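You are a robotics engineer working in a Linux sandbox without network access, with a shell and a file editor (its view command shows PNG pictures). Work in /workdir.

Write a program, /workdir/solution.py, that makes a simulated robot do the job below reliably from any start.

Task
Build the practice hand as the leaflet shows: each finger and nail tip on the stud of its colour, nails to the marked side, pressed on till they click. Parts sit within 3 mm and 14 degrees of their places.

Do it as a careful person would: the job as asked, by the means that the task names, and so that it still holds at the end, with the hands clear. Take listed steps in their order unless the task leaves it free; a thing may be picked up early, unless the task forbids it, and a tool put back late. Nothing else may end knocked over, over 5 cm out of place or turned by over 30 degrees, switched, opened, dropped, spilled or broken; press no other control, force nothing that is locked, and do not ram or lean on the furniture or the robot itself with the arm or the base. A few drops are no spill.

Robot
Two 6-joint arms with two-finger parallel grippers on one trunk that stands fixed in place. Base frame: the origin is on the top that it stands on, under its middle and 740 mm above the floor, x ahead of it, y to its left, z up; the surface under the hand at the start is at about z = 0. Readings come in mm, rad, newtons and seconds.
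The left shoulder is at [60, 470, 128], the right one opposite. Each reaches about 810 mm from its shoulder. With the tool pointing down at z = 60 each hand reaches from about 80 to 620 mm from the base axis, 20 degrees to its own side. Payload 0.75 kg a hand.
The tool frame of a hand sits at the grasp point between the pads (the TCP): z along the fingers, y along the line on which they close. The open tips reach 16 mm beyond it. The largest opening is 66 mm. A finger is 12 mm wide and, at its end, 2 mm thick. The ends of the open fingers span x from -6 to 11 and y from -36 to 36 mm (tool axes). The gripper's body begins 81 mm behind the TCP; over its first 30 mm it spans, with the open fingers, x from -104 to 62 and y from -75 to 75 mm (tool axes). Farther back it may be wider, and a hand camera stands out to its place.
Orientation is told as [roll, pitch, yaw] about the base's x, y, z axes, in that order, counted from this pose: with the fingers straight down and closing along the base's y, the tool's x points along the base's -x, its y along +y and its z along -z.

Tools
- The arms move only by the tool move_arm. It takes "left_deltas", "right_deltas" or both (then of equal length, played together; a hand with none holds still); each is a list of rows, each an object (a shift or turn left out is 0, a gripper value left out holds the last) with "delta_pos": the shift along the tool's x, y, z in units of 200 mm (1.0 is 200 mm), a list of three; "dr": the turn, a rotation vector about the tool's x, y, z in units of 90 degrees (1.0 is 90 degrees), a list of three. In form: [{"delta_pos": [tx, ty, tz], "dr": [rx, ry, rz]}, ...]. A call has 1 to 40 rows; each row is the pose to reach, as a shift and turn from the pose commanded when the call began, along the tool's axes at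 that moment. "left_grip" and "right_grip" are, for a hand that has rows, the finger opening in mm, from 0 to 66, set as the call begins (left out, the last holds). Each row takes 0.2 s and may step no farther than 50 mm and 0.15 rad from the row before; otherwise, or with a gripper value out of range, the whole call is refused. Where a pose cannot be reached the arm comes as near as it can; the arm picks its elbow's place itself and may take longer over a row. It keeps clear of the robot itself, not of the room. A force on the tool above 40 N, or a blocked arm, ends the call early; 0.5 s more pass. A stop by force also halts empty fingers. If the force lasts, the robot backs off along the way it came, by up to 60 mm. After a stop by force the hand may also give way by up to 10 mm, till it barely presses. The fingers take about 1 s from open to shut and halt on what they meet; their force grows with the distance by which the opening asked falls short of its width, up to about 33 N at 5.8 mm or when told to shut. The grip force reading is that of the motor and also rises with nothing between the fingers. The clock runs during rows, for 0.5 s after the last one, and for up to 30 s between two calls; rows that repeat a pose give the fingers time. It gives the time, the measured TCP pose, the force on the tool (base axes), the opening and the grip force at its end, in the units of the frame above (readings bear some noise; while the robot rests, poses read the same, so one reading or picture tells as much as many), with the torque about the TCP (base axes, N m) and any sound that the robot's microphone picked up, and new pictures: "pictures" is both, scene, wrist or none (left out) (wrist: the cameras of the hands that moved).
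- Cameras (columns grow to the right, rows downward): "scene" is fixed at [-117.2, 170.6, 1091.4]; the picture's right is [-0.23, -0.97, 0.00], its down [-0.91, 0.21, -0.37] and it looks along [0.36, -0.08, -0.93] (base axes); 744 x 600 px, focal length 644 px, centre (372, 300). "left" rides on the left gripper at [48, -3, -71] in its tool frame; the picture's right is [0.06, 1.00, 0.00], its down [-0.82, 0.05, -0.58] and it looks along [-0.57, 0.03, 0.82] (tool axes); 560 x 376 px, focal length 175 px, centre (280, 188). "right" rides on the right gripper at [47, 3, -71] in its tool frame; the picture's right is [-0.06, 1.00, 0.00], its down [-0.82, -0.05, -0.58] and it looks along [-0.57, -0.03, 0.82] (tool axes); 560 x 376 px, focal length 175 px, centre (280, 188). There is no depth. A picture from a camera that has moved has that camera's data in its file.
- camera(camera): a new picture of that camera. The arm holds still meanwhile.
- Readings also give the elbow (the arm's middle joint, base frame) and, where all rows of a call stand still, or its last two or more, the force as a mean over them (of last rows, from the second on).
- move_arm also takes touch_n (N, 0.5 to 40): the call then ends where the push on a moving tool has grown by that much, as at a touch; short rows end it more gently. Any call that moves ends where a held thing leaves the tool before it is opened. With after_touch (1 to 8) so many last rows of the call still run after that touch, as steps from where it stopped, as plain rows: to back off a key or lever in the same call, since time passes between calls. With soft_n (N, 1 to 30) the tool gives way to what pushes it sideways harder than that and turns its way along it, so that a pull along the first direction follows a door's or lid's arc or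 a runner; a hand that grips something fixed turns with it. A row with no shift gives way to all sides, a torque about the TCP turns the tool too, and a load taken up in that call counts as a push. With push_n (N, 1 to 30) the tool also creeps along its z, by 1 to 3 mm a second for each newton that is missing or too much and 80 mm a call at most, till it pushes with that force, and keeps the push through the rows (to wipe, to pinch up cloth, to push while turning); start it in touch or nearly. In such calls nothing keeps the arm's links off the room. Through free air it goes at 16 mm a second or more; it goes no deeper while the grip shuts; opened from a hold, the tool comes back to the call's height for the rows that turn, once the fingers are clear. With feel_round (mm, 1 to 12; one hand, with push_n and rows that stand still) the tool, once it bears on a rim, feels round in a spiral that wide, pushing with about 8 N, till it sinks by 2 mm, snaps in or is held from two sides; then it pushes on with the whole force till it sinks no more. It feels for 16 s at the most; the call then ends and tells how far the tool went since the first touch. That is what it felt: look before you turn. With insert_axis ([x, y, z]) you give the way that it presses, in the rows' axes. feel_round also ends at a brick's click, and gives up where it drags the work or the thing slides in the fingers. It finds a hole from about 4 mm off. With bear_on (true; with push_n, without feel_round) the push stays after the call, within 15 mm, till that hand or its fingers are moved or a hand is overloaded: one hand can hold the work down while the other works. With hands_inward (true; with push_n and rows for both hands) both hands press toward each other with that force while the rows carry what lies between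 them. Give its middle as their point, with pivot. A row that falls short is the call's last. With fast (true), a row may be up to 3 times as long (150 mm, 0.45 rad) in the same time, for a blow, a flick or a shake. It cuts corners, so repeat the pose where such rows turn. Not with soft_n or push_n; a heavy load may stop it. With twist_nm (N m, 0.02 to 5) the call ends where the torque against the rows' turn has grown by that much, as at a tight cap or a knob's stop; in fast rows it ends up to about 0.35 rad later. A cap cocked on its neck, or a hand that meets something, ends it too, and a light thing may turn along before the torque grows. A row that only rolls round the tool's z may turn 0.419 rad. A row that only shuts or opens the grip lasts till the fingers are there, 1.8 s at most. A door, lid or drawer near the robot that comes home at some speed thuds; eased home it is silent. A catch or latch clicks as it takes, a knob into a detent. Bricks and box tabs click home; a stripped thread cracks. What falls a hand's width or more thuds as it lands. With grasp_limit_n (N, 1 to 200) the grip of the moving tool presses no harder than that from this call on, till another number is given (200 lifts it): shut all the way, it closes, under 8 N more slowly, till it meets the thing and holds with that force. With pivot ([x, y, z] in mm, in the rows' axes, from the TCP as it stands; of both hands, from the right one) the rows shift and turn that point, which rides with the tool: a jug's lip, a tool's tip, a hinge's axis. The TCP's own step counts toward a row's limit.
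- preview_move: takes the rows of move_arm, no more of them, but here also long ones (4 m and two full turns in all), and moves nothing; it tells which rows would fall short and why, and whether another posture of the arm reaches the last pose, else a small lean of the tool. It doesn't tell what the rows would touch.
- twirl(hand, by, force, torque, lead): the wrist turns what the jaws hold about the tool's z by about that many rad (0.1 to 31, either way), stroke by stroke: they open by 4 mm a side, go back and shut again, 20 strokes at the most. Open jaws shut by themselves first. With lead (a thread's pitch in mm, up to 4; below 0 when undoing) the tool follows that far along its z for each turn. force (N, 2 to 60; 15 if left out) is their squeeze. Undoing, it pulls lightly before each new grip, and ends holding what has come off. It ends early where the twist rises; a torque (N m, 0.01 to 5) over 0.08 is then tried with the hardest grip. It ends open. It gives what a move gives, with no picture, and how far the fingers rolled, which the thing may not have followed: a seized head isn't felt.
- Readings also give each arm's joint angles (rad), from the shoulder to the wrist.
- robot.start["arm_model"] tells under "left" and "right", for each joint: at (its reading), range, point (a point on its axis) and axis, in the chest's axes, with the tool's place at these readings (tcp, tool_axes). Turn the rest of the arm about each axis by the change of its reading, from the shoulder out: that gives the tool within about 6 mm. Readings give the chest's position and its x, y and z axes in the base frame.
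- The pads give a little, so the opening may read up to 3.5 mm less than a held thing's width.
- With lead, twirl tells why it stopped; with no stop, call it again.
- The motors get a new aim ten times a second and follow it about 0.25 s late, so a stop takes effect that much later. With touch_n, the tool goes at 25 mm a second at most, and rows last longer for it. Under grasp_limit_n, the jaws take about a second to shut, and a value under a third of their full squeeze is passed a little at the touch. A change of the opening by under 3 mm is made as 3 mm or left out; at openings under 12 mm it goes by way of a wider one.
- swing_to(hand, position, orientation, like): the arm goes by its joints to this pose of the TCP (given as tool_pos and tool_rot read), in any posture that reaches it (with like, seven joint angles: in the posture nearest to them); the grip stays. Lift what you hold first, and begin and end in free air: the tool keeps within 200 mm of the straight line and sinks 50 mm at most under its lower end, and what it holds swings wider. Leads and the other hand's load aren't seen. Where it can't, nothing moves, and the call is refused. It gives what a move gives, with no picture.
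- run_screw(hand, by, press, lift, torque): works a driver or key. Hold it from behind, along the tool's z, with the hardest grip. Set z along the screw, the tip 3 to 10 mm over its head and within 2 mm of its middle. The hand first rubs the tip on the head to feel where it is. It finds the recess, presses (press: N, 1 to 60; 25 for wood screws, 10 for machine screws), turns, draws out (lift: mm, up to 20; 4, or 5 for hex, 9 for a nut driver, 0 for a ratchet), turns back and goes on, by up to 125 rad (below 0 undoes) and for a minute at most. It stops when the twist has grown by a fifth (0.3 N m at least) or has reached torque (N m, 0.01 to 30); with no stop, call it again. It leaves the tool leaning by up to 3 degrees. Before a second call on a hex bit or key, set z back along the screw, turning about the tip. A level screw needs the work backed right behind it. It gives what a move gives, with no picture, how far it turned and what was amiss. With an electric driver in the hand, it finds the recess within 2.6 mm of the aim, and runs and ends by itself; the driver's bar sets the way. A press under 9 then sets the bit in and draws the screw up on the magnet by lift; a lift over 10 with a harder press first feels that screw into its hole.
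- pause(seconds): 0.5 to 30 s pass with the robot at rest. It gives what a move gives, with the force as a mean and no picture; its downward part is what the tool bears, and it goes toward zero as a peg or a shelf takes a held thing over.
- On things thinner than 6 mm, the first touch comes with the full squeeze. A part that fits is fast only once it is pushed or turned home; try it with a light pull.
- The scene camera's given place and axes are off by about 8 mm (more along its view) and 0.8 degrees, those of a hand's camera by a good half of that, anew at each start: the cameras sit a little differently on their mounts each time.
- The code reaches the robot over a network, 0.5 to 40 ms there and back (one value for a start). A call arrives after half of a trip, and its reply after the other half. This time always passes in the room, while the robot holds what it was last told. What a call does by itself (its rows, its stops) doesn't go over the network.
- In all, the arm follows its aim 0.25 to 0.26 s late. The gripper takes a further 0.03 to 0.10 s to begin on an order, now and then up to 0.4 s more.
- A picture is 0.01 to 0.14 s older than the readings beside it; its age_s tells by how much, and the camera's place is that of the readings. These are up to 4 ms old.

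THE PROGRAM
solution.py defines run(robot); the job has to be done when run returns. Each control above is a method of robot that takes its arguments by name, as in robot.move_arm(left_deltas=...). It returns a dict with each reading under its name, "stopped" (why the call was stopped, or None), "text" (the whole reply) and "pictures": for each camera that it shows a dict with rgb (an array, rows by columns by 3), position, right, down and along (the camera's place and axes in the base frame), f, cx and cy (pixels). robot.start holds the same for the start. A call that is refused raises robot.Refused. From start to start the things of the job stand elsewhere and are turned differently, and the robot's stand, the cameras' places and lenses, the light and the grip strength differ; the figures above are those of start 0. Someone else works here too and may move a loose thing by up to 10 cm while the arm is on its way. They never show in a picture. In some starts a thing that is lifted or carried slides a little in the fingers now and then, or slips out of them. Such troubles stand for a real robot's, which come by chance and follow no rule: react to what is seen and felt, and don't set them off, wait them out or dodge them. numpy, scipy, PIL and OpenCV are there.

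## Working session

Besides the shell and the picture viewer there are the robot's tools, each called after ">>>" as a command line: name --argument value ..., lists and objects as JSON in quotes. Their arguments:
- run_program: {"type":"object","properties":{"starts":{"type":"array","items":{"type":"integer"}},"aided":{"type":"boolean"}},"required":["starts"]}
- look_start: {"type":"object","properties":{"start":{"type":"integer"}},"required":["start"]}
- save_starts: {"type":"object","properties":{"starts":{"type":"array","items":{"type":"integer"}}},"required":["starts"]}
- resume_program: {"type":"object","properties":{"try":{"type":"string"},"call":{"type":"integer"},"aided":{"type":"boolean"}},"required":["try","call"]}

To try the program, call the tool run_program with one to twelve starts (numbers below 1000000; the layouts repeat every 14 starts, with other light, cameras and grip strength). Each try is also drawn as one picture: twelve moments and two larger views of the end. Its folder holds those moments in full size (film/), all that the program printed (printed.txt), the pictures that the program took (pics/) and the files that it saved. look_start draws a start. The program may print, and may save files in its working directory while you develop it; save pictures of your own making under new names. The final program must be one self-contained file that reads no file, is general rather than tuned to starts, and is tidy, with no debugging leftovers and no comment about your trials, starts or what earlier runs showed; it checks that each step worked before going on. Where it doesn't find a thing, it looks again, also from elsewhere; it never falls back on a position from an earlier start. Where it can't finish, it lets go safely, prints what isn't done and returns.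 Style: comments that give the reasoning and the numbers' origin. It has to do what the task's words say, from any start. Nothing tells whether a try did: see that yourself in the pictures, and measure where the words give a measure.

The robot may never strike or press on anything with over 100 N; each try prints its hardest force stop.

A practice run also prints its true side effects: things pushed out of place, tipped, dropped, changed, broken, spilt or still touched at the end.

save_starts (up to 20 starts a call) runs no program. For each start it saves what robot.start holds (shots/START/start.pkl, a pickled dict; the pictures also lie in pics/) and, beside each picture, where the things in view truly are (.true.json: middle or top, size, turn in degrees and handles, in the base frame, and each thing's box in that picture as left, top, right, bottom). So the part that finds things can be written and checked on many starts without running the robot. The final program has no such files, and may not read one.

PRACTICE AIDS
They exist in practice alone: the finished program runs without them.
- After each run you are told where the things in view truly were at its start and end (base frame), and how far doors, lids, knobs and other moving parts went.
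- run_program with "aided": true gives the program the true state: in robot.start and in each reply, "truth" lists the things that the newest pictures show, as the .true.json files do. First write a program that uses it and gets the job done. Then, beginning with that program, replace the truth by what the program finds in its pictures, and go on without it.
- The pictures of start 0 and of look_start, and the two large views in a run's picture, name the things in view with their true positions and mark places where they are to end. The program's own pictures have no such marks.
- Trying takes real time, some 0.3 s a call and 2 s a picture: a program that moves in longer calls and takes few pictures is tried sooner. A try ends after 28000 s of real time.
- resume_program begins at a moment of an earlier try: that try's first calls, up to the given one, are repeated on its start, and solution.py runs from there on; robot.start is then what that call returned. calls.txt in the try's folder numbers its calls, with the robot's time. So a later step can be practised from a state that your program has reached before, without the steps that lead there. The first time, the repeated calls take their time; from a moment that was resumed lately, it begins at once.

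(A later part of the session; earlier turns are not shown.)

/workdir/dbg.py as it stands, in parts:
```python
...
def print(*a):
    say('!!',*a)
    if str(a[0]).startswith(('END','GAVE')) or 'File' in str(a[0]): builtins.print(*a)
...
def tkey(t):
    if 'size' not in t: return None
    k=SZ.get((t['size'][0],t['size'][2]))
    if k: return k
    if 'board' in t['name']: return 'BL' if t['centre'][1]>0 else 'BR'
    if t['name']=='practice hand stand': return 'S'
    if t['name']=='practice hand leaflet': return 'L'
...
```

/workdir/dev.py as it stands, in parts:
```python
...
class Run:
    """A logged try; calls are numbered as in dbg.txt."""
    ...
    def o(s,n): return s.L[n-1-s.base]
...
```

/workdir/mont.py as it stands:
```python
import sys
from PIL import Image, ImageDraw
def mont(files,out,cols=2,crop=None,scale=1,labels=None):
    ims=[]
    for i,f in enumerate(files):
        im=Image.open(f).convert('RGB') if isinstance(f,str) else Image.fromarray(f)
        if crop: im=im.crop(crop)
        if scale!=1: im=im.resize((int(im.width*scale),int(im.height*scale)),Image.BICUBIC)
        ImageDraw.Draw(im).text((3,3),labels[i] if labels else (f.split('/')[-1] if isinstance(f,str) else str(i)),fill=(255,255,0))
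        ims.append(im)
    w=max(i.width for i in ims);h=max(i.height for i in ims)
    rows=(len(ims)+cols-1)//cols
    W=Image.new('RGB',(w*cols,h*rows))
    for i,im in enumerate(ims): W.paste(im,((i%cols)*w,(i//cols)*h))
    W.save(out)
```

```bash
cd /workdir; cat > t_peck.py <<'EOF'
import sys,re,glob
def f(x): return ','.join('%.1f'%float(a) for a in x.split())
for d in sys.argv[1:]:
    L=open('runs/'+d+'/dbg.txt').read().split('\n'); cur=''
    def flush():
        global cur
        if cur: print(cur)
        cur=''
    for l in L:
        v=re.findall(r'\[([^\]]*)\]',l); n=l.split(' ')[0]; w=l.split()[1] if len(l.split())>1 else ''
        tt=l.split(']')[-1].replace(' tilt ','t').replace(' yaw ','y')
        if '== mount' in l: flush(); print(d[-2:],l)
        elif w=='SPOIL': flush(); cur='  S(%s|%s)'%(f(v[0]),l.split()[-1])
        elif w=='aim': flush(); cur='  A(%s)'%f(v[0])[:-4]
        elif w=='above': cur+=' %s ab %s %s'%(n,f(v[0]),tt)
        elif w=='touch': cur+=' > %s T%s'%(f(v[0]),f(v[3]) if len(v)>3 else '')
        elif w=='wiggle': cur+=' '+'-otu'[int(l.split()[-1])]
        elif w=='step': cur+='%.1f/%s%s'%(float(v[0].split()[2]),'%.0f'%float(v[3].split()[2]) if len(v)>3 else '',tt)
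        elif w=='pushed': cur+=' P%s %s'%(l.split()[2],tt)
        elif w in('REAL','FOUND'): cur+=' '+w
        elif 'snap' in l: cur+=' SNAP'
        elif any(k in l for k in ('>>','!!','MOUNTED','skipped','slip taken')): flush(); print('   ',re.sub(' +',' ',l)[:110])
    flush()
EOF
python3 t_peck.py 021_start34 | cut -c1-190 | head -70
```

```text
34 #78 == mount Fr
  A(0.0,0.0) #85 ab -0.3,0.1,14.1 t0y-4 > -0.0,-0.5,9.2 T0.9,2.0,9.0 -6.9/7t0y-4 -5.4/5t0y-4 -3.5/3t0y-4 FOUND
  S(1.0,0.1|0) #91 ab -0.4,0.6,13.6 t0y-4 > 0.2,-0.4,9.3 T1.9,0.0,9.0 -6.0/6t3y-4 -4.3/4t3y-4 -2.8/2t3y-4
  S(-1.3,-0.7|0) #97 ab -0.7,0.2,13.4 t2y-4 > 0.3,0.0,7.4 T0.9,0.0,7.0 -5.5/5t2y-4 -4.7/4t2y-4 o2.2/2t2y-4
  S(1.8,-0.8|0) #104 ab 0.1,-0.4,13.2 t1y-6 > 2.0,-0.5,9.9 T6.9,-0.1,10.0 -9.8/10t4y-6 o9.8/10t4y-6 t9.7/10t4y0 u9.8/10t4y-13
  S(-0.0,0.0|12) #112 ab 0.2,0.1,13.5 t5y6 > 0.7,0.3,9.7 T3.9,1.9,9.0 -6.3/6t7y6 -4.3/4t7y6 -3.0/3t7y6
  S(-1.0,-1.1|0) #118 ab -0.5,0.0,12.9 t6y-6 > -0.6,0.1,8.9 T3.9,0.9,9.0 -5.6/5t9y-6 -4.1/4t9y-6 -3.5/3t9y-6
  S(-2.2,1.2|0) #126 ab -0.4,0.2,13.0 t8y-6 > 0.5,-0.1,9.6 T5.9,2.9,10.0 -9.5/10t9y-6 o9.5/10t9y-6 t9.4/9t10y0 u9.7/10t9y-13
  S(-0.6,0.8|-7) #133 ab -0.2,-0.0,13.5 t10y-13 > 1.3,0.5,9.5 T7.9,2.9,9.0 -9.7/9t10y-13 o9.6/9t10y-13 t9.3/9t10y-6 u9.5/9t10y-20 REAL
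  A(0.0,0.0) #140 ab -0.2,0.4,12.1 t10y-6 > -0.1,0.5,9.1 T7.9,1.9,9.0 -9.0/9t11y-6 o9.0/9t11y-6 t8.9/9t12y0 u8.9/9t11y-13
  A(0.4,0.4) #148 ab 0.3,-0.0,13.9 t11y-6 > -0.1,-0.6,8.9 T6.9,1.9,9.0 -8.8/9t12y-6 o8.8/9t12y-6 t8.8/9t13y0 u8.6/9t13y-13
  A(0.8,0.4) #155 ab 0.5,-0.1,13.3 t13y-6 > 0.5,-0.5,8.8 T7.9,1.9,9.0 -8.8/9t13y-4 o8.8/9t13y-4 t8.7/9t13y0 u8.5/9t12y-13
  A(1.2,0.4) #162 ab -0.3,-0.4,13.2 t13y-6 > 0.2,0.2,9.1 T8.9,2.9,9.0 -9.0/9t13y-4 o9.0/9t13y-4 t8.8/9t13y0 u8.9/9t12y-11
  A(0.4,1.6) #169 ab 0.1,0.3,12.6 t12y-6 > -0.2,0.5,9.3 T6.9,2.9,9.0 -9.2/9t12y-4 o9.2/9t12y-4 t8.9/9t13y0 u8.9/9t13y-11
  A(0.8,-1.6) #181 ab -1.0,1.3,12.9 t13y-4 > -0.9,1.2,8.9 T9.0,3.9,9.0 -8.8/9t11y-4 o8.8/9t11y-4 t8.5/9t11y0 u9.0/9t10y-11
  A(-0.4,-2.0) #193 ab -1.1,0.1,13.6 t10y-6 > -1.4,-0.5,8.7 T7.9,0.9,9.0 -8.7/9t9y-6 o8.7/9t9y-6 t8.6/9t9y0 u8.6/9t9y-11
  A(0.0,-2.0) #203 ab -0.6,0.4,12.9 t8y-6 > -0.4,2.4,9.0 T9.0,3.9,9.0 -9.0/9t8y-4 o9.0/9t8y-4 t8.8/9t9y0 u8.7/9t8y-11
  A(1.2,1.6) #215 ab -0.0,0.4,14.1 t8y-4 > 0.3,0.8,8.9 T6.0,3.9,9.0 -8.9/9t8y-4 o8.9/9t8y-4 t8.8/9t9y0 u8.8/9t8y-11
  A(-0.4,-2.0) #224 ab -0.6,-0.2,13.5 t9y-4 > -1.1,0.3,8.5 T7.9,1.9,9.0 -8.5/9t9y-4 o8.5/9t9y-4 t8.5/9t9y0 u8.5/9t9y-11
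  A(0.0,-2.4) #236 ab -0.7,1.1,13.1 t9y-6 > -1.1,1.2,8.6 T8.9,2.9,9.0 -8.6/9t8y-4 o8.6/9t8y-4 t8.5/9t9y0 u8.7/9t8y-11
  A(1.6,1.6) #243 ab -0.1,0.3,12.8 t8y-4 > 0.1,-0.4,8.7 T5.9,2.9,9.0 -8.7/9t8y-4 o8.7/9t8y-4 t8.6/9t9y0 u8.6/9t8y-11
    #248 !! The red finger: it does not go onto its stud.
    #251 slip taken over
34 #272 == mount Fr
    #274 slip taken over
    #275 >> left heard: thud | stopped in row 7 : the held thing left the tool
    #275 !! The red finger: the left arm stopped in row 7 (left hand): the held thing left the tool; the commanded
    #343 slip taken over
34 #367 == mount Fr
  A(0.0,0.0) #376 ab -0.4,0.1,13.3 t0y4 > 0.2,-0.1,9.1 T-1.1,0.0,9.0 -5.0/5t1y4 -1.5/1t1y4 FOUND
  S(1.0,0.2|0) #381 ab -0.6,0.3,13.4 t1y4 > -0.2,0.8,10.0 T0.9,2.0,9.0 -8.9/8t0y4 o3.5/3t0y4
  S(0.7,-1.3|0) #386 ab -0.5,-0.3,13.8 t1y4 > 0.0,-0.6,9.6 T0.9,-1.0,9.0 -9.3/9t0y4 o3.6/3t0y4
  S(-1.5,-1.3|0) #391 ab -0.1,-0.7,13.4 t0y4 > 0.1,0.3,7.2 T-0.1,0.0,7.0 -3.4/3t0y4
  S(0.0,0.0|12) #395 ab -0.1,-0.1,13.9 t0y15 > 0.7,0.4,10.5 T1.9,2.0,10.0 -10.5/10t0y15 o10.5/10t0y15 t
    #399 >> left left hand out of reach, approached as far as the arm can: row 3 (row 3: joint 6 at its end (1 is 
    #399 !! The red finger: the left arm fell short.
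    #402 slip taken over
34 #424 == mount Fr
  A(-0.4,-0.4) #432 ab 0.1,0.3,13.0 t0y-4 > 0.5,0.1,10.1 T1.9,2.0,10.0 -5.2/5t1y-4 -2.1/1t1y-4 FOUND
  S(-0.2,1.0|0) #437 ab -0.7,0.3,13.0 t0y-4 > -0.3,-1.2,8.6 T-0.1,0.0,8.0 -4.7/4t0y-2 -1.7/1t0y-2
  S(-0.5,1.4|0) #442 ab -0.0,-0.7,12.8 t0y-4 > 0.6,0.3,10.5 T1.9,2.0,10.0 -10.4/10t0y-4 o10.4/10t0y-4 t10.7/10t1y2 u8.5/8t0y-9
  S(1.5,-1.3|0) #451 ab -0.6,0.2,12.4 t0y-4 > 0.5,1.0,10.1 T3.9,-0.1,10.0 -8.2/8t4y-2 o3.5/3t4y-2
  S(-0.0,-0.0|-12) #456 ab 0.8,-0.2,13.5 t4y-15 > -0.3,-0.6,8.5 T1.9,0.9,8.0 -8.2/8t4y-15 o8.2/8t4y-15 t3.5/3t4y-9
  S(-0.5,1.4|0) #463 ab -0.6,-0.2,13.0 t4y-4 > 0.3,0.7,10.4 T3.0,3.9,10.0 -10.4/10t3y-4 o10.4/10t3y-4 t10.4/10t4y2 u10.2/10t3y-11
  S(2.1,-1.3|0) #475 ab 0.1,-1.4,13.1 t4y-4 > 1.4,-0.7,9.7 T5.8,-0.3,9.0 -9.6/9t6y-4 o9.5/9t6y-4 t9.6/9t6y2 u9.5/9t6y-11
  S(-0.9,0.5|7) #483 ab 0.6,-0.3,12.8 t7y2 > 1.4,-0.7,9.0 T2.9,1.9,9.0 -8.3/8t7y2 o3.1/3t7y2 REAL
  A(0.0,0.0) #488 ab -0.1,-0.4,13.5 t7y-2 > -0.2,-0.6,9.5 T4.9,0.8,9.0 -4.9/5t10y-2 -4.1/4t10y-2 o3.8/4t10y-2 SNAP P16 t0y-2
    #496 MOUNTED Fr TRUE [-0.2 -1. 0. ] tilt 0 yaw -2 real t=1362
34 #513 == mount Fy
  A(-0.8,0.4) #525 ab -0.6,-0.1,12.5 t0y-4 > 0.8,-0.0,12.1 T0.5,0.4,9.0 -6.5/3t1y-4 -4.7/1t0y-4 -4.6/1t0y-4 o4.6/1t1y-4 t4.6/1t1y2 u4.6/1t0y-11 FOUND
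  S(-0.3,1.0|0) #539 ab 0.5,1.3,14.4 t0y-4 > 2.3,1.0,13.4 T3.6,1.7,10.0 -13.4/10t0y-4 o13.4/10t0y-4 t13.2/10t1y2 u13.5/10t1y-11
  S(-1.3,-0.8|0) #547 ab 0.1,0.7,12.8 t1y-4 > 0.7,0.8,12.3 T1.4,-0.2,9.0 -5.4/2t2y-4 -4.4/1t2y-4 o4.3/1t2y-4 t4.3/1t2y2 u4.4/1t1y-11
  S(-1.9,0.6|0) #555 ab -0.5,-0.4,12.8 t2y-4 > 0.7,-0.3,12.5 T1.5,0.8,9.0 -7.1/4t2y-4 -4.5/1t2y-4 -4.2/1t2y-4 o4.1/1t2y-4 t4.2/1t3y2 u4.2/1t2y-11
  S(0.0,0.0|12) #568 ab -0.1,-0.1,14.2 t2y6 > 0.6,-0.0,12.7 T5.6,1.5,10.0 -12.7/10t2y6 o12.7/10t2y6 t12.9/10t2y13 u13.1/10t2y0
  S(0.2,-1.5|0) #580 ab -0.3,0.6,12.9 t3y-4 > 1.2,0.4,12.6 T6.4,-0.5,10.0 -12.6/10t4y-4 o12.5/10t3y-4 t12.8/10t4y2 u12.8/10t3y-11
  S(2.0,1.4|0) #587 ab -0.4,-0.0,13.0 t4y-4 > -0.0,0.3,12.9 T7.6,2.4,10.0 -12.9/10t4y-4 o12.8/10t4y-4 t12.9/10t4y2 u12.9/10t4y-11
  S(-0.9,-0.4|-7) #597 ab 0.8,-0.0,12.9 t4y-11 > 1.2,0.0,12.6 T6.5,0.5,10.0 -12.6/10t5y-9 o12.6/10t5y-9 t12.6/9t5y-4 u12.8/10t5y-17 REAL
  A(0.0,0.0) #607 ab 0.4,-0.2,12.5 t6y-4 > 0.8,-0.4,12.6 T6.5,0.5,9.0 -12.6/9t5y-2 o12.6/9t5y-2 t12.3/9t6y2 u12.4/9t5y-11
  A(0.4,0.4) #616 ab 0.4,-0.6,12.5 t6y-4 > 1.9,-0.2,12.0 T7.5,1.4,9.0 -11.9/9t10y-2 o11.8/9t10y-2 t11.5/9t10y4 u11.7/9t10y-9
  A(0.4,0.4) #623 ab -0.6,0.2,12.5 t11y-2 > 1.1,0.5,11.8 T7.5,1.4,9.0 -11.8/9t11y-2 o7.2/4t12y-2 -7.1/4t12y-2 t7.0/4t12y4 u6.9/4t11y-9
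  A(0.8,0.4) #634 ab 0.1,0.6,12.9 t12y0 > 1.1,1.2,11.4 T11.6,1.8,9.0 -11.3/8t14y0 o11.4/8t13y0 t11.4/8t14y6 u11.5/9t13y-8
  A(0.8,0.8) #643 ab 0.3,0.2,13.0 t14y0 > 1.3,0.3,11.2 T11.5,0.8,8.0 -11.1/8t14y0 o11.1/8t14y0 t11.2/8t14y6 u11.1/8t14y-8
  A(0.8,0.8) #655 ab -0.9,-0.6,12.7 t15y0 > 0.8,-0.3,10.9 T11.5,0.8,8.0 -10.8/8t15y0 o10.7/8t15y0 t10.7/8t16y6 u10.4/8t15y-8
  A(1.2,0.8) #664 ab 0.4,0.1,12.9 t16y0 > 0.9,0.4,11.0 T11.6,1.8,8.0 -11.0/8t17y0 o10.9/8t16y0 t10.6/8t17y6 u10.5/8t16y-8
  A(1.6,0.8) #671 ab -0.8,0.2,12.5 t17y0 > 0.6,0.5,11.1 T11.6,2.8,8.0 -11.1/8t17y0 o11.1/8t17y0 t10.9/8t17y6 u10.9/8t17y-6
  A(1.2,1.2) #680 ab -0.3,-0.5,13.2 t18y0 > 0.1,-0.2,10.5 T10.6,1.9,8.0 -9.5/7t18y0 o7.4/5t18y0 -7.3/5t18y0 t7.4/4t18y6 u7.4/4t18y-8
  A(1.6,1.2) #690 ab 0.5,0.0,13.8 t18y0 > -0.1,0.3,10.3 T13.6,1.7,8.0 -10.3/8t18y0 o10.3/8t18y0 t10.2/7t18y6 u10.3/8t17y-8
  A(1.6,1.2) #701 ab -0.4,-0.4,13.2 t19y0 > 0.4,0.5,10.7 T14.6,2.7,8.0 -10.7/8t18y0 o10.7/8t18y0 t10.2/7t18y6 u10.2/8t18y-8
  A(2.4,0.4) #710 ab 0.1,0.6,12.6 t18y0 > 0.9,1.2,9.8 T15.7,4.6,7.0 -9.7/7t18y0 o9.7/7t18y0 t9.8/7t19y6 u9.9/7t19y-8
    #715 !! The yellow finger: it does not go onto its stud.
```

```bash
cd /workdir; export OMP_NUM_THREADS=1; cat > t_trk.py <<'EOF'
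from dev import *
r=Run(sys.argv[1]); keys=sys.argv[2].split(','); lim=float(sys.argv[3]) if len(sys.argv)>3 else 2.5; last={}
for k in range(1,len(r.L)+1):
    for t in r.o(k).get('truth') or []:
        key=tkey(t)
        if key in keys:
            c=np.r_[t['centre'],t['yaw']]
            if key not in last or abs(c-last[key]).max()>lim: print(k,r.o(k)['tag'],key,c,t['tilt']); last[key]=c
EOF
python3 t_trk.py 021_start34 S; python3 t_peck.py 021_start28 021_start26| cut -c1-170
```

```text
1  S [152.  24.  57. -90.] 0
102 mount Fr S [152.  27.  57. -89.] 0
123 mount Fr S [152.  31.  57. -89.] 0
258 inspect Fr S [196. -51.  57. -90.] 0
436 mount Fr S [196. -48.  57. -88.] 0
487 mount Fr S [196. -44.  57. -87.] 0
554 mount Fy S [195. -41.  57. -86.] 0
630 mount Fy S [194. -36.  58. -86.] 1
687 mount Fy S [194. -32.  57. -87.] 0
28 #68 == mount Fr
  A(0.0,0.0) #78 ab 0.1,0.1,14.0 t0y0 > -0.6,-0.1,2.4 T0.6,-0.0,1.0 FOUND
  S(0.9,-0.3|0) #84 ab 0.5,0.1,13.0 t1y0 > -0.6,0.5,6.1 T0.6,-0.0,5.0 -2.3/1t0y0
  S(0.0,-1.5|0) #88 ab -0.5,-0.1,12.9 t1y0 > -1.3,-0.5,11.2 T-0.7,-2.9,10.0 -6.0/5t1y0 -2.3/1t1y0
  S(-0.6,-1.9|0) #93 ab 0.2,-0.4,13.7 t1y0 > -1.0,-1.1,11.0 T-0.8,-3.9,10.0 -11.0/10t1y0 o11.1/10t1y0 t10.9/10t1y6 u10.9/10t1y-8
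  S(0.0,0.0|-12) #105 ab -0.1,-0.1,13.2 t1y-13 > -1.1,0.1,10.3 T-0.4,0.1,9.0 -9.0/8t1y-13 o2.3/1t1y-13
  S(0.2,-1.5|0) #113 ab -0.6,0.0,13.6 t1y0 > -0.8,0.0,11.0 T0.4,-3.0,10.0 -11.0/10t1y0 o10.9/10t1y0 t10.8/10t1y6 u10.8/10t1y-6
  S(1.5,2.0|0) #123 ab -0.2,-0.5,13.8 t1y0 > -0.9,-0.1,4.8 T1.7,-0.1,4.0 -2.0/1t2y0
  S(-0.9,-0.5|-7) #132 ab 0.7,-0.2,12.8 t1y-6 > -0.6,-0.6,11.0 T-0.7,-3.9,10.0 -10.8/10t2y-6 o10.9/10t2y-6 t11.0/10t2y0 u11.0/10t2y-13 REAL
  A(0.0,0.0) #140 ab 0.3,-0.0,12.1 t1y0 > -0.4,-1.0,11.2 T0.3,-4.0,10.0 -11.1/10t2y0 o10.1/9t1y0 t9.4/9t2y6 u2.6/2t4y-6 SNAP P16 t2y-6
    #149 MOUNTED Fr TRUE [ 0.7 -0. 0. ] tilt 0 yaw -6 real t=423
28 #166 == mount Fy
  A(0.0,-0.4) #177 ab -0.5,-0.7,12.9 t0y0 > -1.5,-0.9,9.5 T-0.7,-0.5,9.0 -4.3/4t0y0 -1.6/1t0y0 FOUND
  S(0.4,0.9|0) #187 ab 1.0,-0.2,10.7 t0y0 > -0.0,-0.7,7.4 T1.4,0.3,7.0 -2.5/2t0y0
  S(0.3,-1.5|0) #195 ab -0.8,-0.1,13.1 t0y0 > -1.5,-0.3,10.7 T-0.7,-1.5,10.0 -9.1/9t0y0 o1.7/1t0y0
  S(-0.1,2.0|0) #205 ab 0.9,0.3,12.3 t0y0 > -0.1,-1.3,8.8 T0.3,-0.6,8.0 -2.6/2t0y0
  S(0.0,0.0|12) #210 ab -0.2,-0.2,13.3 t0y11 > -0.3,0.7,9.1 T-0.7,-0.5,8.0 -7.1/7t1y11 -4.9/5t1y11 -3.1/3t1y11
  S(-0.0,-1.5|0) #217 ab 0.8,0.0,13.4 t1y0 > -0.5,-0.7,10.6 T-0.9,-4.0,10.0 -10.4/10t1y0 o10.4/10t1y0 t10.4/10t1y6 u10.4/10t1y-6
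  S(-2.5,0.2|0) #225 ab 0.3,0.0,13.0 t1y0 > -0.9,-0.5,10.3 T-3.7,-1.8,10.0 -10.3/10t1y0 o10.6/10t1y0 t10.6/10t1y6 u8.5/8t0y-6
  S(0.5,0.9|7) #233 ab -0.7,-0.2,12.5 t0y6 > 0.2,0.8,3.9 T0.4,-0.1,3.0 REAL
  A(0.0,0.0) #238 ab 0.0,-0.3,13.4 t0y0 > -0.5,0.4,9.6 T-0.6,-1.0,9.0 -4.5/4t1y0 -1.5/1t1y0 SNAP P16 t0y0
    #245 MOUNTED Fy TRUE [-0.6 -0. 0. ] tilt 0 yaw 0 real t=624
28 #264 == mount Fg
  A(0.4,-0.4) #272 ab -0.0,-0.2,13.6 t1y0 > 0.2,0.2,9.6 T-0.4,1.3,8.5 -5.0/4t1y0 -2.1/2t1y0 FOUND
  S(-1.0,-0.2|0) #279 ab -0.1,-0.2,12.5 t1y0 > -1.2,0.1,10.4 T-1.5,0.4,9.5 -4.8/4t1y0 -2.5/2t1y0
  S(-1.1,1.0|0) #289 ab -0.6,0.2,12.3 t1y0 > -1.2,-0.4,10.4 T-2.4,1.5,9.5 -5.6/4t2y0 -2.2/2t1y0
  S(1.9,0.5|0) #295 ab 0.4,-0.1,12.6 t1y0 > -1.6,-0.1,9.3 T0.5,0.3,8.5 -4.9/4t1y0 -2.3/2t1y0
  S(-0.0,-0.0|-12) #301 ab -0.5,0.0,13.1 t1y-11 > -1.3,-0.8,9.9 T-1.6,-0.6,8.5 -4.3/4t1y-11 -2.3/2t1y-11
  S(0.9,1.2|0) #307 ab 0.6,0.2,13.6 t1y2 > -0.9,-0.1,9.2 T-0.5,0.3,8.5 -4.3/4t1y2 -2.3/2t1y2
  S(-1.3,-2.1|0) #317 ab 0.0,-0.3,13.3 t1y2 > -0.4,-0.2,10.9 T-1.7,-3.7,10.5 -11.0/10t0y2 o10.9/10t0y2 t11.1/10t0y9 u11.0/10t1y-6
  S(1.0,0.1|-7) #328 ab 0.0,-0.1,14.1 t1y-4 > -1.7,-0.4,10.9 T-0.6,-1.7,9.5 -9.1/8t0y-6 o4.6/4t1y-6 -2.2/2t1y-6 REAL
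  A(0.0,0.0) #334 ab 0.5,-0.4,12.2 t1y2 > -0.0,1.1,9.2 T0.5,-0.8,8.5 -5.3/4t0y2 -2.5/2t1y2 P16 t0y2 SNAP P22 t0y2
    #342 MOUNTED Fg TRUE [-0.5 0.3 0.5] tilt 0 yaw 2 real t=854
28 #359 == mount Ng
  A(0.0,0.0) #367 ab -0.9,-0.0,13.2 t3y2 > 0.3,0.1,7.4 T-1.5,0.3,7.0 -5.5/6t4y2 -5.1/5t4y2 o4.3/4t4y2 t4.2/4t4y9 u3.9/4t4y-4 FOUND
  S(-0.3,-0.9|0) #379 ab -0.0,0.3,13.6 t4y2 > 0.0,1.1,9.7 T-0.5,0.3,10.0 -7.6/7t5y2 -5.9/6t4y2 -4.7/5t4y2 o4.4/4t4y2 t4.3/4t5y9 u3.8/4t4y-4
  S(-1.5,0.3|0) #388 ab -0.2,-0.0,13.1 t4y2 > -0.5,0.2,9.2 T-2.4,1.4,9.0 -6.0/6t7y2 -5.5/5t7y2 o4.8/5t7y2 t4.4/4t7y9 u4.4/4t6y-4
  S(1.8,0.8|0) #397 ab -0.2,0.7,13.5 t6y2 > 0.6,-0.4,10.6 T1.5,1.1,11.0 -10.5/11t7y2 o10.5/11t7y2 t10.8/11t7y9 u10.7/11t7y-4
  S(0.0,-0.0|-12) #407 ab -0.1,-0.2,12.9 t6y-9 > -0.5,-0.1,9.1 T-1.5,1.2,9.0 -8.0/8t6y-9 o7.9/8t6y-9 t5.6/6t6y-2 -4.8/5t7y-2 u4.6/5t3y-13
  S(1.3,-0.7|0) #420 ab 1.0,0.8,13.9 t3y6 > 1.2,1.0,10.3 T2.5,1.1,10.0 -10.3/10t3y6 o10.3/10t3y6 t10.1/10t3y13 u9.3/10t2y-2
  S(-0.7,2.4|0) #432 ab -0.5,0.3,16.2 t3y4 > 1.2,1.4,9.7 T0.6,4.1,10.0 -9.7/10t2y6 o9.7/10t2y6 t9.7/10t2y13 u9.9/10t1y0
  S(-1.0,0.2|-7) #442 ab 0.5,-0.5,13.2 t3y0 > 1.3,-0.3,9.1 T0.5,0.1,9.0 -6.0/6t2y-2 -5.4/6t2y-2 o4.5/5t2y-2 t4.0/4t3y4 u3.5/4t2y-9 REAL
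  A(0.0,0.0) #454 ab -0.5,0.1,13.1 t2y6 > 0.5,-0.5,9.5 T2.5,1.0,10.0 -6.5/7t5y6 -4.4/5t5y6 -4.2/5t5y6 o4.0/4t5y6 SNAP P16 t3y6
    #463 MOUNTED Ng TRUE [0.5 0. 0. ] tilt 2 yaw 6 real t=1173
    #466 !! END calls 466 real 1185 cpu 53 mounted 4 failures 0
26 #68 == mount Fr
  A(0.0,0.0) #77 ab 0.6,-0.5,12.5 t0y0 > -0.8,-1.2,8.9 T-2.1,1.1,9.0 -4.7/5t1y0 -1.1/1t1y0 FOUND
  S(0.9,-0.3|0) #82 ab -0.2,0.4,12.9 t0y0 > -1.4,-0.6,6.9 T-0.1,0.0,7.0 -2.3/2t1y0
  S(0.0,-1.5|0) #91 ab 0.1,-0.2,13.7 t0y0 > 0.6,0.4,8.9 T1.9,0.9,9.0 -3.8/4t1y0
  S(-0.6,-1.9|0) #100 ab -1.4,0.1,12.0 t0y0 > 0.4,-1.0,5.6 T0.8,-0.0,6.0 -1.9/2t0y0
  S(0.0,0.0|-12) #104 ab -0.4,-0.6,12.4 t0y-13 > -1.0,-0.0,9.8 T0.1,5.0,10.0 -9.8/10t0y-13 o9.8/10t0y-13 t9.8/10t1y-6 u10.1/10t0y-21
  S(0.2,-1.5|0) #111 ab 0.6,-0.3,13.5 t0y0 > -0.5,0.6,9.9 T1.0,3.0,10.0 -9.9/10t0y0 o9.9/10t0y0 t9.8/10t1y4 u10.0/10t1y-9
  S(1.5,2.0|0) #122 ab -0.4,0.0,13.3 t0y0 > 0.0,0.1,9.8 T2.2,5.9,10.0 -9.8/10t0y-2 o9.8/10t0y-2 t9.7/10t0y4 u9.9/10t1y-9
  S(-0.9,-0.5|-7) #130 ab -0.1,0.6,12.2 t1y-8 > -0.8,0.9,10.0 T-0.9,5.1,10.0 -10.0/10t0y-8 o9.9/10t0y-8 t9.9/10t1y0 u9.7/10t0y-14 REAL
  A(0.0,0.0) #137 ab 0.7,-0.1,12.7 t1y0 > 0.3,-1.4,9.8 T1.0,3.0,10.0 -9.8/10t0y0 o9.8/10t0y0 t1.2/1t2y6 SNAP P16 t1y6
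    #145 MOUNTED Fr TRUE [ 0.8 -0. 0. ] tilt 0 yaw 6 real t=415
26 #165 == mount Fg
  A(-0.4,0.8) #176 ab -0.3,-0.4,13.8 t0y-2 > -0.9,0.7,8.7 T-0.5,0.3,8.5 -3.0/4t0y0 FOUND
  S(-0.6,-0.8|0) #181 ab 0.1,-0.4,13.1 t0y-2 > 0.4,0.5,8.3 T-0.6,-0.6,8.5 -4.7/4t1y-2 -2.3/2t1y-2
  S(0.9,-1.2|0) #188 ab -0.1,-0.7,12.7 t0y-2 > -1.1,0.7,8.2 T0.4,-0.7,8.5 -7.9/8t1y-2 o3.0/4t0y-2
  S(1.9,0.6|0) #198 ab 0.4,-2.6,11.3 t1y-2 > -1.4,-0.3,7.4 T0.4,-0.7,7.5 -2.7/2t0y-2
  S(0.0,-0.0|12) #202 ab 0.2,0.3,14.1 t0y9 > 0.4,0.1,7.8 T0.4,-0.7,8.5 -3.4/4t0y9
  S(1.0,1.1|0) #210 ab -0.2,0.2,12.9 t0y-2 > -0.5,1.3,9.9 T0.6,2.3,10.5 -9.9/10t1y-2 o9.9/10t1y-2 t10.1/10t1y4 u10.0/10t0y-9
  S(1.8,1.8|0) #218 ab 0.4,-0.3,12.7 t0y0 > 0.2,-0.3,10.1 T2.6,2.1,10.5 -10.1/10t0y0 o10.1/10t0y-2 t9.8/10t1y4 u8.4/8t1y-9
  S(0.8,0.6|-7) #229 ab 0.5,-0.2,13.7 t0y-9 > -0.2,0.8,9.8 T0.6,2.3,9.5 -8.5/8t0y-9 o2.7/2t0y-9 REAL
  A(0.0,0.0) #235 ab -0.7,0.3,13.0 t0y-2 > -0.6,-0.0,10.0 T0.7,2.4,10.5 -10.1/10t1y-4 o3.1/4t0y-4 SNAP P16 t0y-4
    #242 MOUNTED Fg TRUE [0.5 0.4 0.5] tilt 0 yaw -4 real t=623
26 #260 == mount Fp
  A(0.0,0.8) #268 ab -0.5,0.1,13.9 t0y0 > -0.3,0.2,8.2 T0.7,-0.4,9.0 -5.2/5t0y0 -3.2/3t0y0 FOUND
  S(0.1,-1.0|0) #275 ab -0.3,-0.3,13.8 t0y0 > 0.6,0.4,8.1 T0.7,0.3,8.0 -4.8/5t0y0 -1.0/1t0y0
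  S(0.3,-1.5|0) #283 ab -0.1,0.3,13.6 t0y0 > -0.0,0.8,8.1 T-0.4,-0.6,8.0 -7.9/8t0y0 o2.2/3t1y0
  S(1.6,1.2|0) #290 ab -0.2,0.5,12.6 t0y0 > -0.7,0.8,9.7 T-0.1,4.1,10.0 -9.8/10t0y0 o9.8/10t0y0 t9.7/10t1y8 u9.8/10t1y-6
  S(-0.0,-0.0|12) #297 ab -0.1,-0.8,12.8 t1y13 > -1.0,0.7,9.5 T-2.2,3.3,10.0 -9.6/10t0y13 o9.5/10t0y13 t9.8/10t0y18 u9.7/10t1y4
  S(1.3,0.7|0) #305 ab -0.6,-0.2,13.0 t1y0 > -1.3,0.3,9.7 T-1.2,3.2,10.0 -9.7/10t0y0 o9.7/10t0y0 t9.6/10t0y8 u7.6/8t1y-6 -1.3/2t2y-6
  S(-2.3,-0.9|0) #316 ab 0.0,0.5,12.6 t1y2 > -0.2,1.9,9.6 T-4.2,4.1,10.0 -9.6/10t1y2 o9.6/10t1y2 t9.8/10t1y9 u9.5/10t1y-4
  S(-0.7,-0.7|7) #324 ab 0.0,-0.5,13.4 t1y9 > -0.1,0.7,9.8 T-2.3,3.0,10.0 -9.7/10t1y9 o9.7/10t1y9 t9.9/10t1y15 u9.8/10t1y2 REAL
  A(0.0,0.0) #336 ab 1.0,0.5,13.5 t1y2 > 0.7,0.6,9.7 T-0.2,3.8,10.0 -9.7/10t1y2 o9.7/10t1y2 t9.7/10t1y9 u9.6/10t1y-4
  A(0.8,0.0) #344 ab -0.2,-0.4,13.0 t1y2 > -0.5,0.8,9.6 T-3.2,4.0,10.0 -9.5/10t0y2 o9.6/10t0y2 t9.7/10t1y9 u9.4/10t1y-4
  A(0.0,-0.8) #352 ab 0.3,-0.2,11.8 t1y2 > -1.1,0.4,9.6 T-2.2,4.0,10.0 -9.6/10t1y2 o9.6/10t1y2 t9.7/10t1y9 u9.4/10t1y-4
  A(-0.4,-1.2) #359 ab -0.8,0.2,13.1 t1y2 > -0.8,1.0,9.8 T-2.2,4.9,10.0 -9.8/10t1y2 o9.8/10t1y2 t9.6/10t1y9 u9.5/10t1y-4
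  A(-0.8,-1.2) #367 ab 0.4,0.0,12.6 t1y2 > 0.2,0.8,9.7 T-1.2,4.9,10.0 -9.8/10t1y2 o9.7/10t1y2 t9.6/10t1y9 u9.6/10t1y-4
  A(-0.4,1.6) #374 ab 0.0,-0.4,13.5 t1y2 > 0.1,-1.3,8.1 T-1.4,0.9,8.0 -7.6/8t1y2 o1.2/2t2y2 SNAP P16 t1y2
    #381 MOUNTED Fp TRUE [ 0.5 -0.2 0. ] tilt 0 yaw 2 real t=975
26 #398 == mount Nr
  A(0.0,0.0) #407 ab -0.4,0.1,12.3 t3y0 > -0.4,0.3,5.5 T-0.2,0.0,7.0 -3.7/5t3y0 FOUND
  S(-1.0,-0.1|0) #411 ab -0.1,-0.2,12.7 t3y0 > -1.0,-0.8,9.3 T-1.2,-0.9,10.0 -5.3/6t3y0 -3.3/4t3y0
  S(-1.5,-0.1|0) #417 ab -0.3,-0.7,12.7 t3y0 > 0.3,1.3,8.5 T-0.2,0.0,10.0 -5.5/7t3y0 -3.5/5t3y0
  S(-1.5,-1.4|0) #425 ab 0.0,0.3,13.6 t3y0 > 0.4,1.1,9.3 T-0.2,-3.0,10.0 -9.2/10t3y0 o9.2/10t3y0 t8.9/10t3y8 u9.0/10t4y-6
  S(-0.0,-0.0|12) #436 ab -0.5,-0.7,13.4 t3y13 > -0.2,-0.9,9.3 T0.7,-4.0,11.0 -9.0/10t3y13 o9.0/10t3y13 t9.1/10t2y20 u9.3/10t3y6
  S(-0.8,1.3|0) #444 ab 0.5,-0.2,13.0 t3y0 > 0.5,-0.0,8.5 T0.8,-1.0,10.0 -5.5/7t2y0 -3.6/5t2y0
  S(0.2,2.5|0) #449 ab -0.0,-0.2,12.7 t2y0 > -1.3,0.4,8.3 T-0.1,0.0,10.0 -4.4/6t2y0 -3.0/4t2y0
  S(1.0,0.3|7) #455 ab 0.0,-0.0,12.7 t2y8 > 0.2,1.6,8.8 T2.8,-1.1,10.0 -8.8/10t2y8 o8.7/10t2y8 t8.7/10t1y15 u4.9/6t3y0 -4.5/6t3y0 REAL
  A(0.0,0.0) #464 ab 0.2,-0.5,13.0 t2y2 > -0.1,-1.1,8.9 T1.8,-6.0,10.0 -8.7/10t2y2 o8.7/10t2y2 t8.7/10t2y9 u8.8/10t3y-4
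  A(0.0,0.4) #473 ab -0.6,-0.1,13.5 t2y2 > 0.7,-0.7,8.8 T1.8,-6.0,10.0 -8.7/10t2y2 o8.7/10t2y2 t8.8/10t2y9 u8.8/10t3y-4
  A(-0.8,0.8) #485 ab -0.1,-1.0,13.6 t2y2 > -0.1,-0.7,9.0 T2.8,-6.0,10.0 -8.9/10t3y2 o8.9/10t3y2 t8.6/10t2y9 u8.8/10t3y-4
  A(0.0,1.2) #492 ab 0.0,0.1,13.7 t2y2 > -1.3,-1.2,9.1 T0.8,-7.0,11.0 -9.1/10t3y2 o8.9/10t3y2 t9.0/10t2y9 u9.1/11t3y-4
  A(-0.8,1.2) #500 ab 0.8,0.3,13.0 t2y2 > -0.2,-1.5,9.7 T1.8,-8.0,11.0 -8.8/10t2y2 o8.6/10t2y2 t8.5/10t2y9 u8.8/10t3y-4
  A(-1.6,0.8) #508 ab -0.1,0.4,13.3 t2y2 > -1.1,-0.7,8.7 T2.8,-7.0,10.0 -8.7/10t2y2 o8.7/10t2y2 t8.6/10t2y9 u8.7/10t3y-4
  A(-1.6,1.2) #516 ab -0.3,0.0,13.6 t2y2 > -0.4,-0.4,8.7 T2.8,-6.0,10.0 -8.6/10t2y2 o8.7/10t2y2 t8.4/10t2y9 u8.8/10t3y-4
  A(1.6,-1.2) #524 ab 0.7,0.3,12.8 t2y2 > -0.5,-1.5,8.7 T-0.2,-5.0,10.0 -8.7/10t2y2 o8.7/10t2y2 t8.6/10t2y9 u8.8/10t3y-4
  A(1.2,2.0) #532 ab 0.4,-0.2,13.0 t1y2 > -0.3,-0.9,8.8 T0.8,-8.0,10.0 -8.7/10t2y2 o8.7/10t2y2 t8.6/10t1y9 u8.9/10t2y-3
  A(-2.4,0.4) #543 ab 0.1,0.6,13.6 t2y2 > 0.0,-0.2,8.6 T3.8,-6.1,10.0 -8.6/10t2y2 o8.6/10t2y2 t8.4/10t1y9 u8.6/10t2y-4
  A(0.0,-2.4) #553 ab -0.3,-0.3,13.7 t2y2 > -0.7,-1.9,9.3 T0.8,-4.0,11.0 -8.8/10t2y2 o8.6/10t2y2 t8.6/10t2y9 u8.7/10t2y-4
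  A(-0.4,2.4) #565 ab -0.4,0.3,13.3 t2y2 > 0.8,-0.3,8.7 T2.8,-8.0,10.0 -8.6/10t2y2 o8.5/10t2y2 t8.6/10t1y9 u8.7/10t2y-4
    #570 !! The red nail tip: it does not go onto its stud.
    #572 slip taken over
26 #594 == mount Nr
  A(0.0,0.0) #602 ab -0.3,0.5,13.7 t1y2 > 0.6,0.5,8.4 T2.9,1.0,10.0 -8.4/10t1y2 o8.4/10t1y2 t8.5/10t1y9 u8.4/10t2y-4
  A(0.4,0.4) #610 ab 0.2,-0.1,12.6 t1y2 > -0.9,-2.6,8.5 T1.8,-3.0,10.0 -8.5/10t1y2 o8.5/10t1y2 t8.3/10t2y9 u8.7/10t2y-4
  A(0.4,0.0) #617 ab -0.4,0.0,12.3 t0y2 > -1.1,-0.8,8.3 T0.9,-0.0,10.0 -5.3/7t1y2 -4.2/6t1y2 o3.1/5t1y2 FOUND
  S(-1.0,-0.0|0) #624 ab 0.1,-0.0,13.5 t0y2 > -0.4,-0.6,7.7 T-1.1,-2.0,9.0 -4.3/6t1y2 -3.0/5t1y2
  S(-1.2,-0.9|0) #631 ab 0.2,-0.4,13.7 t1y2 > -0.3,-1.0,8.5 T-1.2,-3.0,10.0 -8.4/10t1y2 o8.5/10t1y2 t8.4/10t1y9 u8.8/10t2y-4
  S(1.5,-1.3|0) #641 ab -0.5,-0.5,12.5 t1y2 > -0.3,-0.4,8.3 T1.9,-2.0,10.0 -8.3/10t1y2 o8.3/10t1y2 t8.2/10t1y9 u8.3/10t2y-3
  S(0.0,0.0|12) #650 ab 0.5,0.0,12.5 t0y13 > -0.3,0.9,6.1 T-0.1,1.0,8.0 -4.6/6t2y13 -4.1/6t1y13 o3.7/6t1y13
  S(-1.5,-0.1|0) #659 ab -0.3,0.4,12.8 t2y3 > 0.2,-1.2,8.3 T-1.1,-4.0,10.0 -8.3/10t2y3 o8.3/10t2y3 t8.4/10t2y9 u8.5/10t2y-4
  S(-2.4,0.8|0) #668 ab -0.0,-0.0,13.6 t2y3 > 1.4,-0.2,8.5 T0.9,-2.0,10.0 -8.6/10t1y3 o8.6/10t1y3 t5.4/7t2y9 -3.2/5t2y9
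  S(1.0,0.3|-7) #676 ab 0.0,0.4,12.0 t1y-2 > -0.6,-1.2,8.5 T2.0,-6.0,10.0 -8.4/10t2y-2 o8.4/10t2y-2 t8.3/10t2y4 u8.4/10t2y-9 REAL
  A(0.0,0.0) #684 ab -0.3,-0.2,12.8 t1y4 > -0.4,-0.2,8.4 T1.0,-5.0,10.0 -8.4/10t2y4 o8.4/10t2y4 t8.2/10t2y10 u8.4/10t2y-2
  A(-0.8,0.0) #691 ab 0.3,0.5,12.6 t1y4 > -0.2,-1.7,8.5 T3.0,-7.0,10.0 -8.4/10t2y4 o8.4/10t2y4 t8.4/10t3y10 u8.5/10t2y-2
  A(-0.8,-0.8) #699 ab -0.1,0.0,12.0 t1y4 > -0.3,-0.7,8.4 T2.0,-5.0,10.0 -8.3/10t1y4 o8.3/10t2y4 t8.3/10t2y10 u8.3/10t2y-2
  A(-1.2,0.0) #707 ab 0.2,-0.1,13.0 t1y4 > 0.3,-0.1,8.4 T3.0,-5.0,10.0 -8.4/10t2y4 o8.4/10t2y4 t8.1/10t2y10 u8.4/10t2y-2
  A(0.8,1.2) #716 ab -0.1,0.6,12.6 t1y4 > 0.2,1.2,8.2 T1.0,-5.0,10.0 -8.1/10t2y4 o8.1/10t2y4 t8.2/10t2y12 u8.4/10t2y-2
  A(-0.4,1.6) #724 ab -0.8,-0.4,12.6 t2y4 > 0.4,-1.6,10.5 T2.0,-8.0,12.0 -8.3/10t1y4 o8.3/10t1y4 t8.1/10t2y10 u8.4/10t2y-2
  A(1.6,0.8) #732 ab 0.1,0.1,12.0 t1y4 > -0.2,-0.2,8.5 T-0.0,-6.0,10.0 -8.3/10t1y4 o8.4/10t1y4 t8.2/10t2y10 u8.4/10t2y-2
  A(-1.6,0.4) #739 ab -0.2,0.2,14.1 t1y4 > -0.3,-1.0,8.2 T3.0,-7.0,10.0 -8.2/10t2y4 o8.2/10t2y4 t8.1/10t2y10 u8.6/10t2y-2
  A(-2.0,0.0) #749 ab -0.7,-0.1,13.4 t1y4 > -0.9,-1.2,8.1 T3.0,-6.0,10.0 -8.1/10t2y4 o8.3/10t2y4 t8.1/10t2y10 u8.0/10t2y-2
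  A(1.2,1.6) #761 ab -0.8,-1.0,12.4 t1y4 > -0.7,0.1,8.5 T-0.0,-6.0,10.0 -8.4/10t2y4 o8.3/10t2y4 t8.3/10t2y10 u8.3/10t2y-2
  A(0.8,2.0) #770 ab 0.1,0.4,11.9 t1y4 > 0.5,1.0,8.2 T2.0,-6.0,10.0 -8.2/10t1y4 o8.2/10t2y4 t8.1/10t2y10 u8.4/10t2y-2
  A(0.8,2.4) #778 ab 0.2,0.1,12.0 t1y4 > -0.2,-1.0,8.3 T1.0,-8.0,10.0 -8.2/10t1y4 o8.2/10t2y4 t8.1/10t2y10 u8.4/10t2y-2
    #783 !! The red nail tip: it does not go onto its stud.
    #785 slip taken over
    #788 !! GAVE UP
    #788 !! END calls 788 real 2041 cpu 60 mounted 3 failures 2
```

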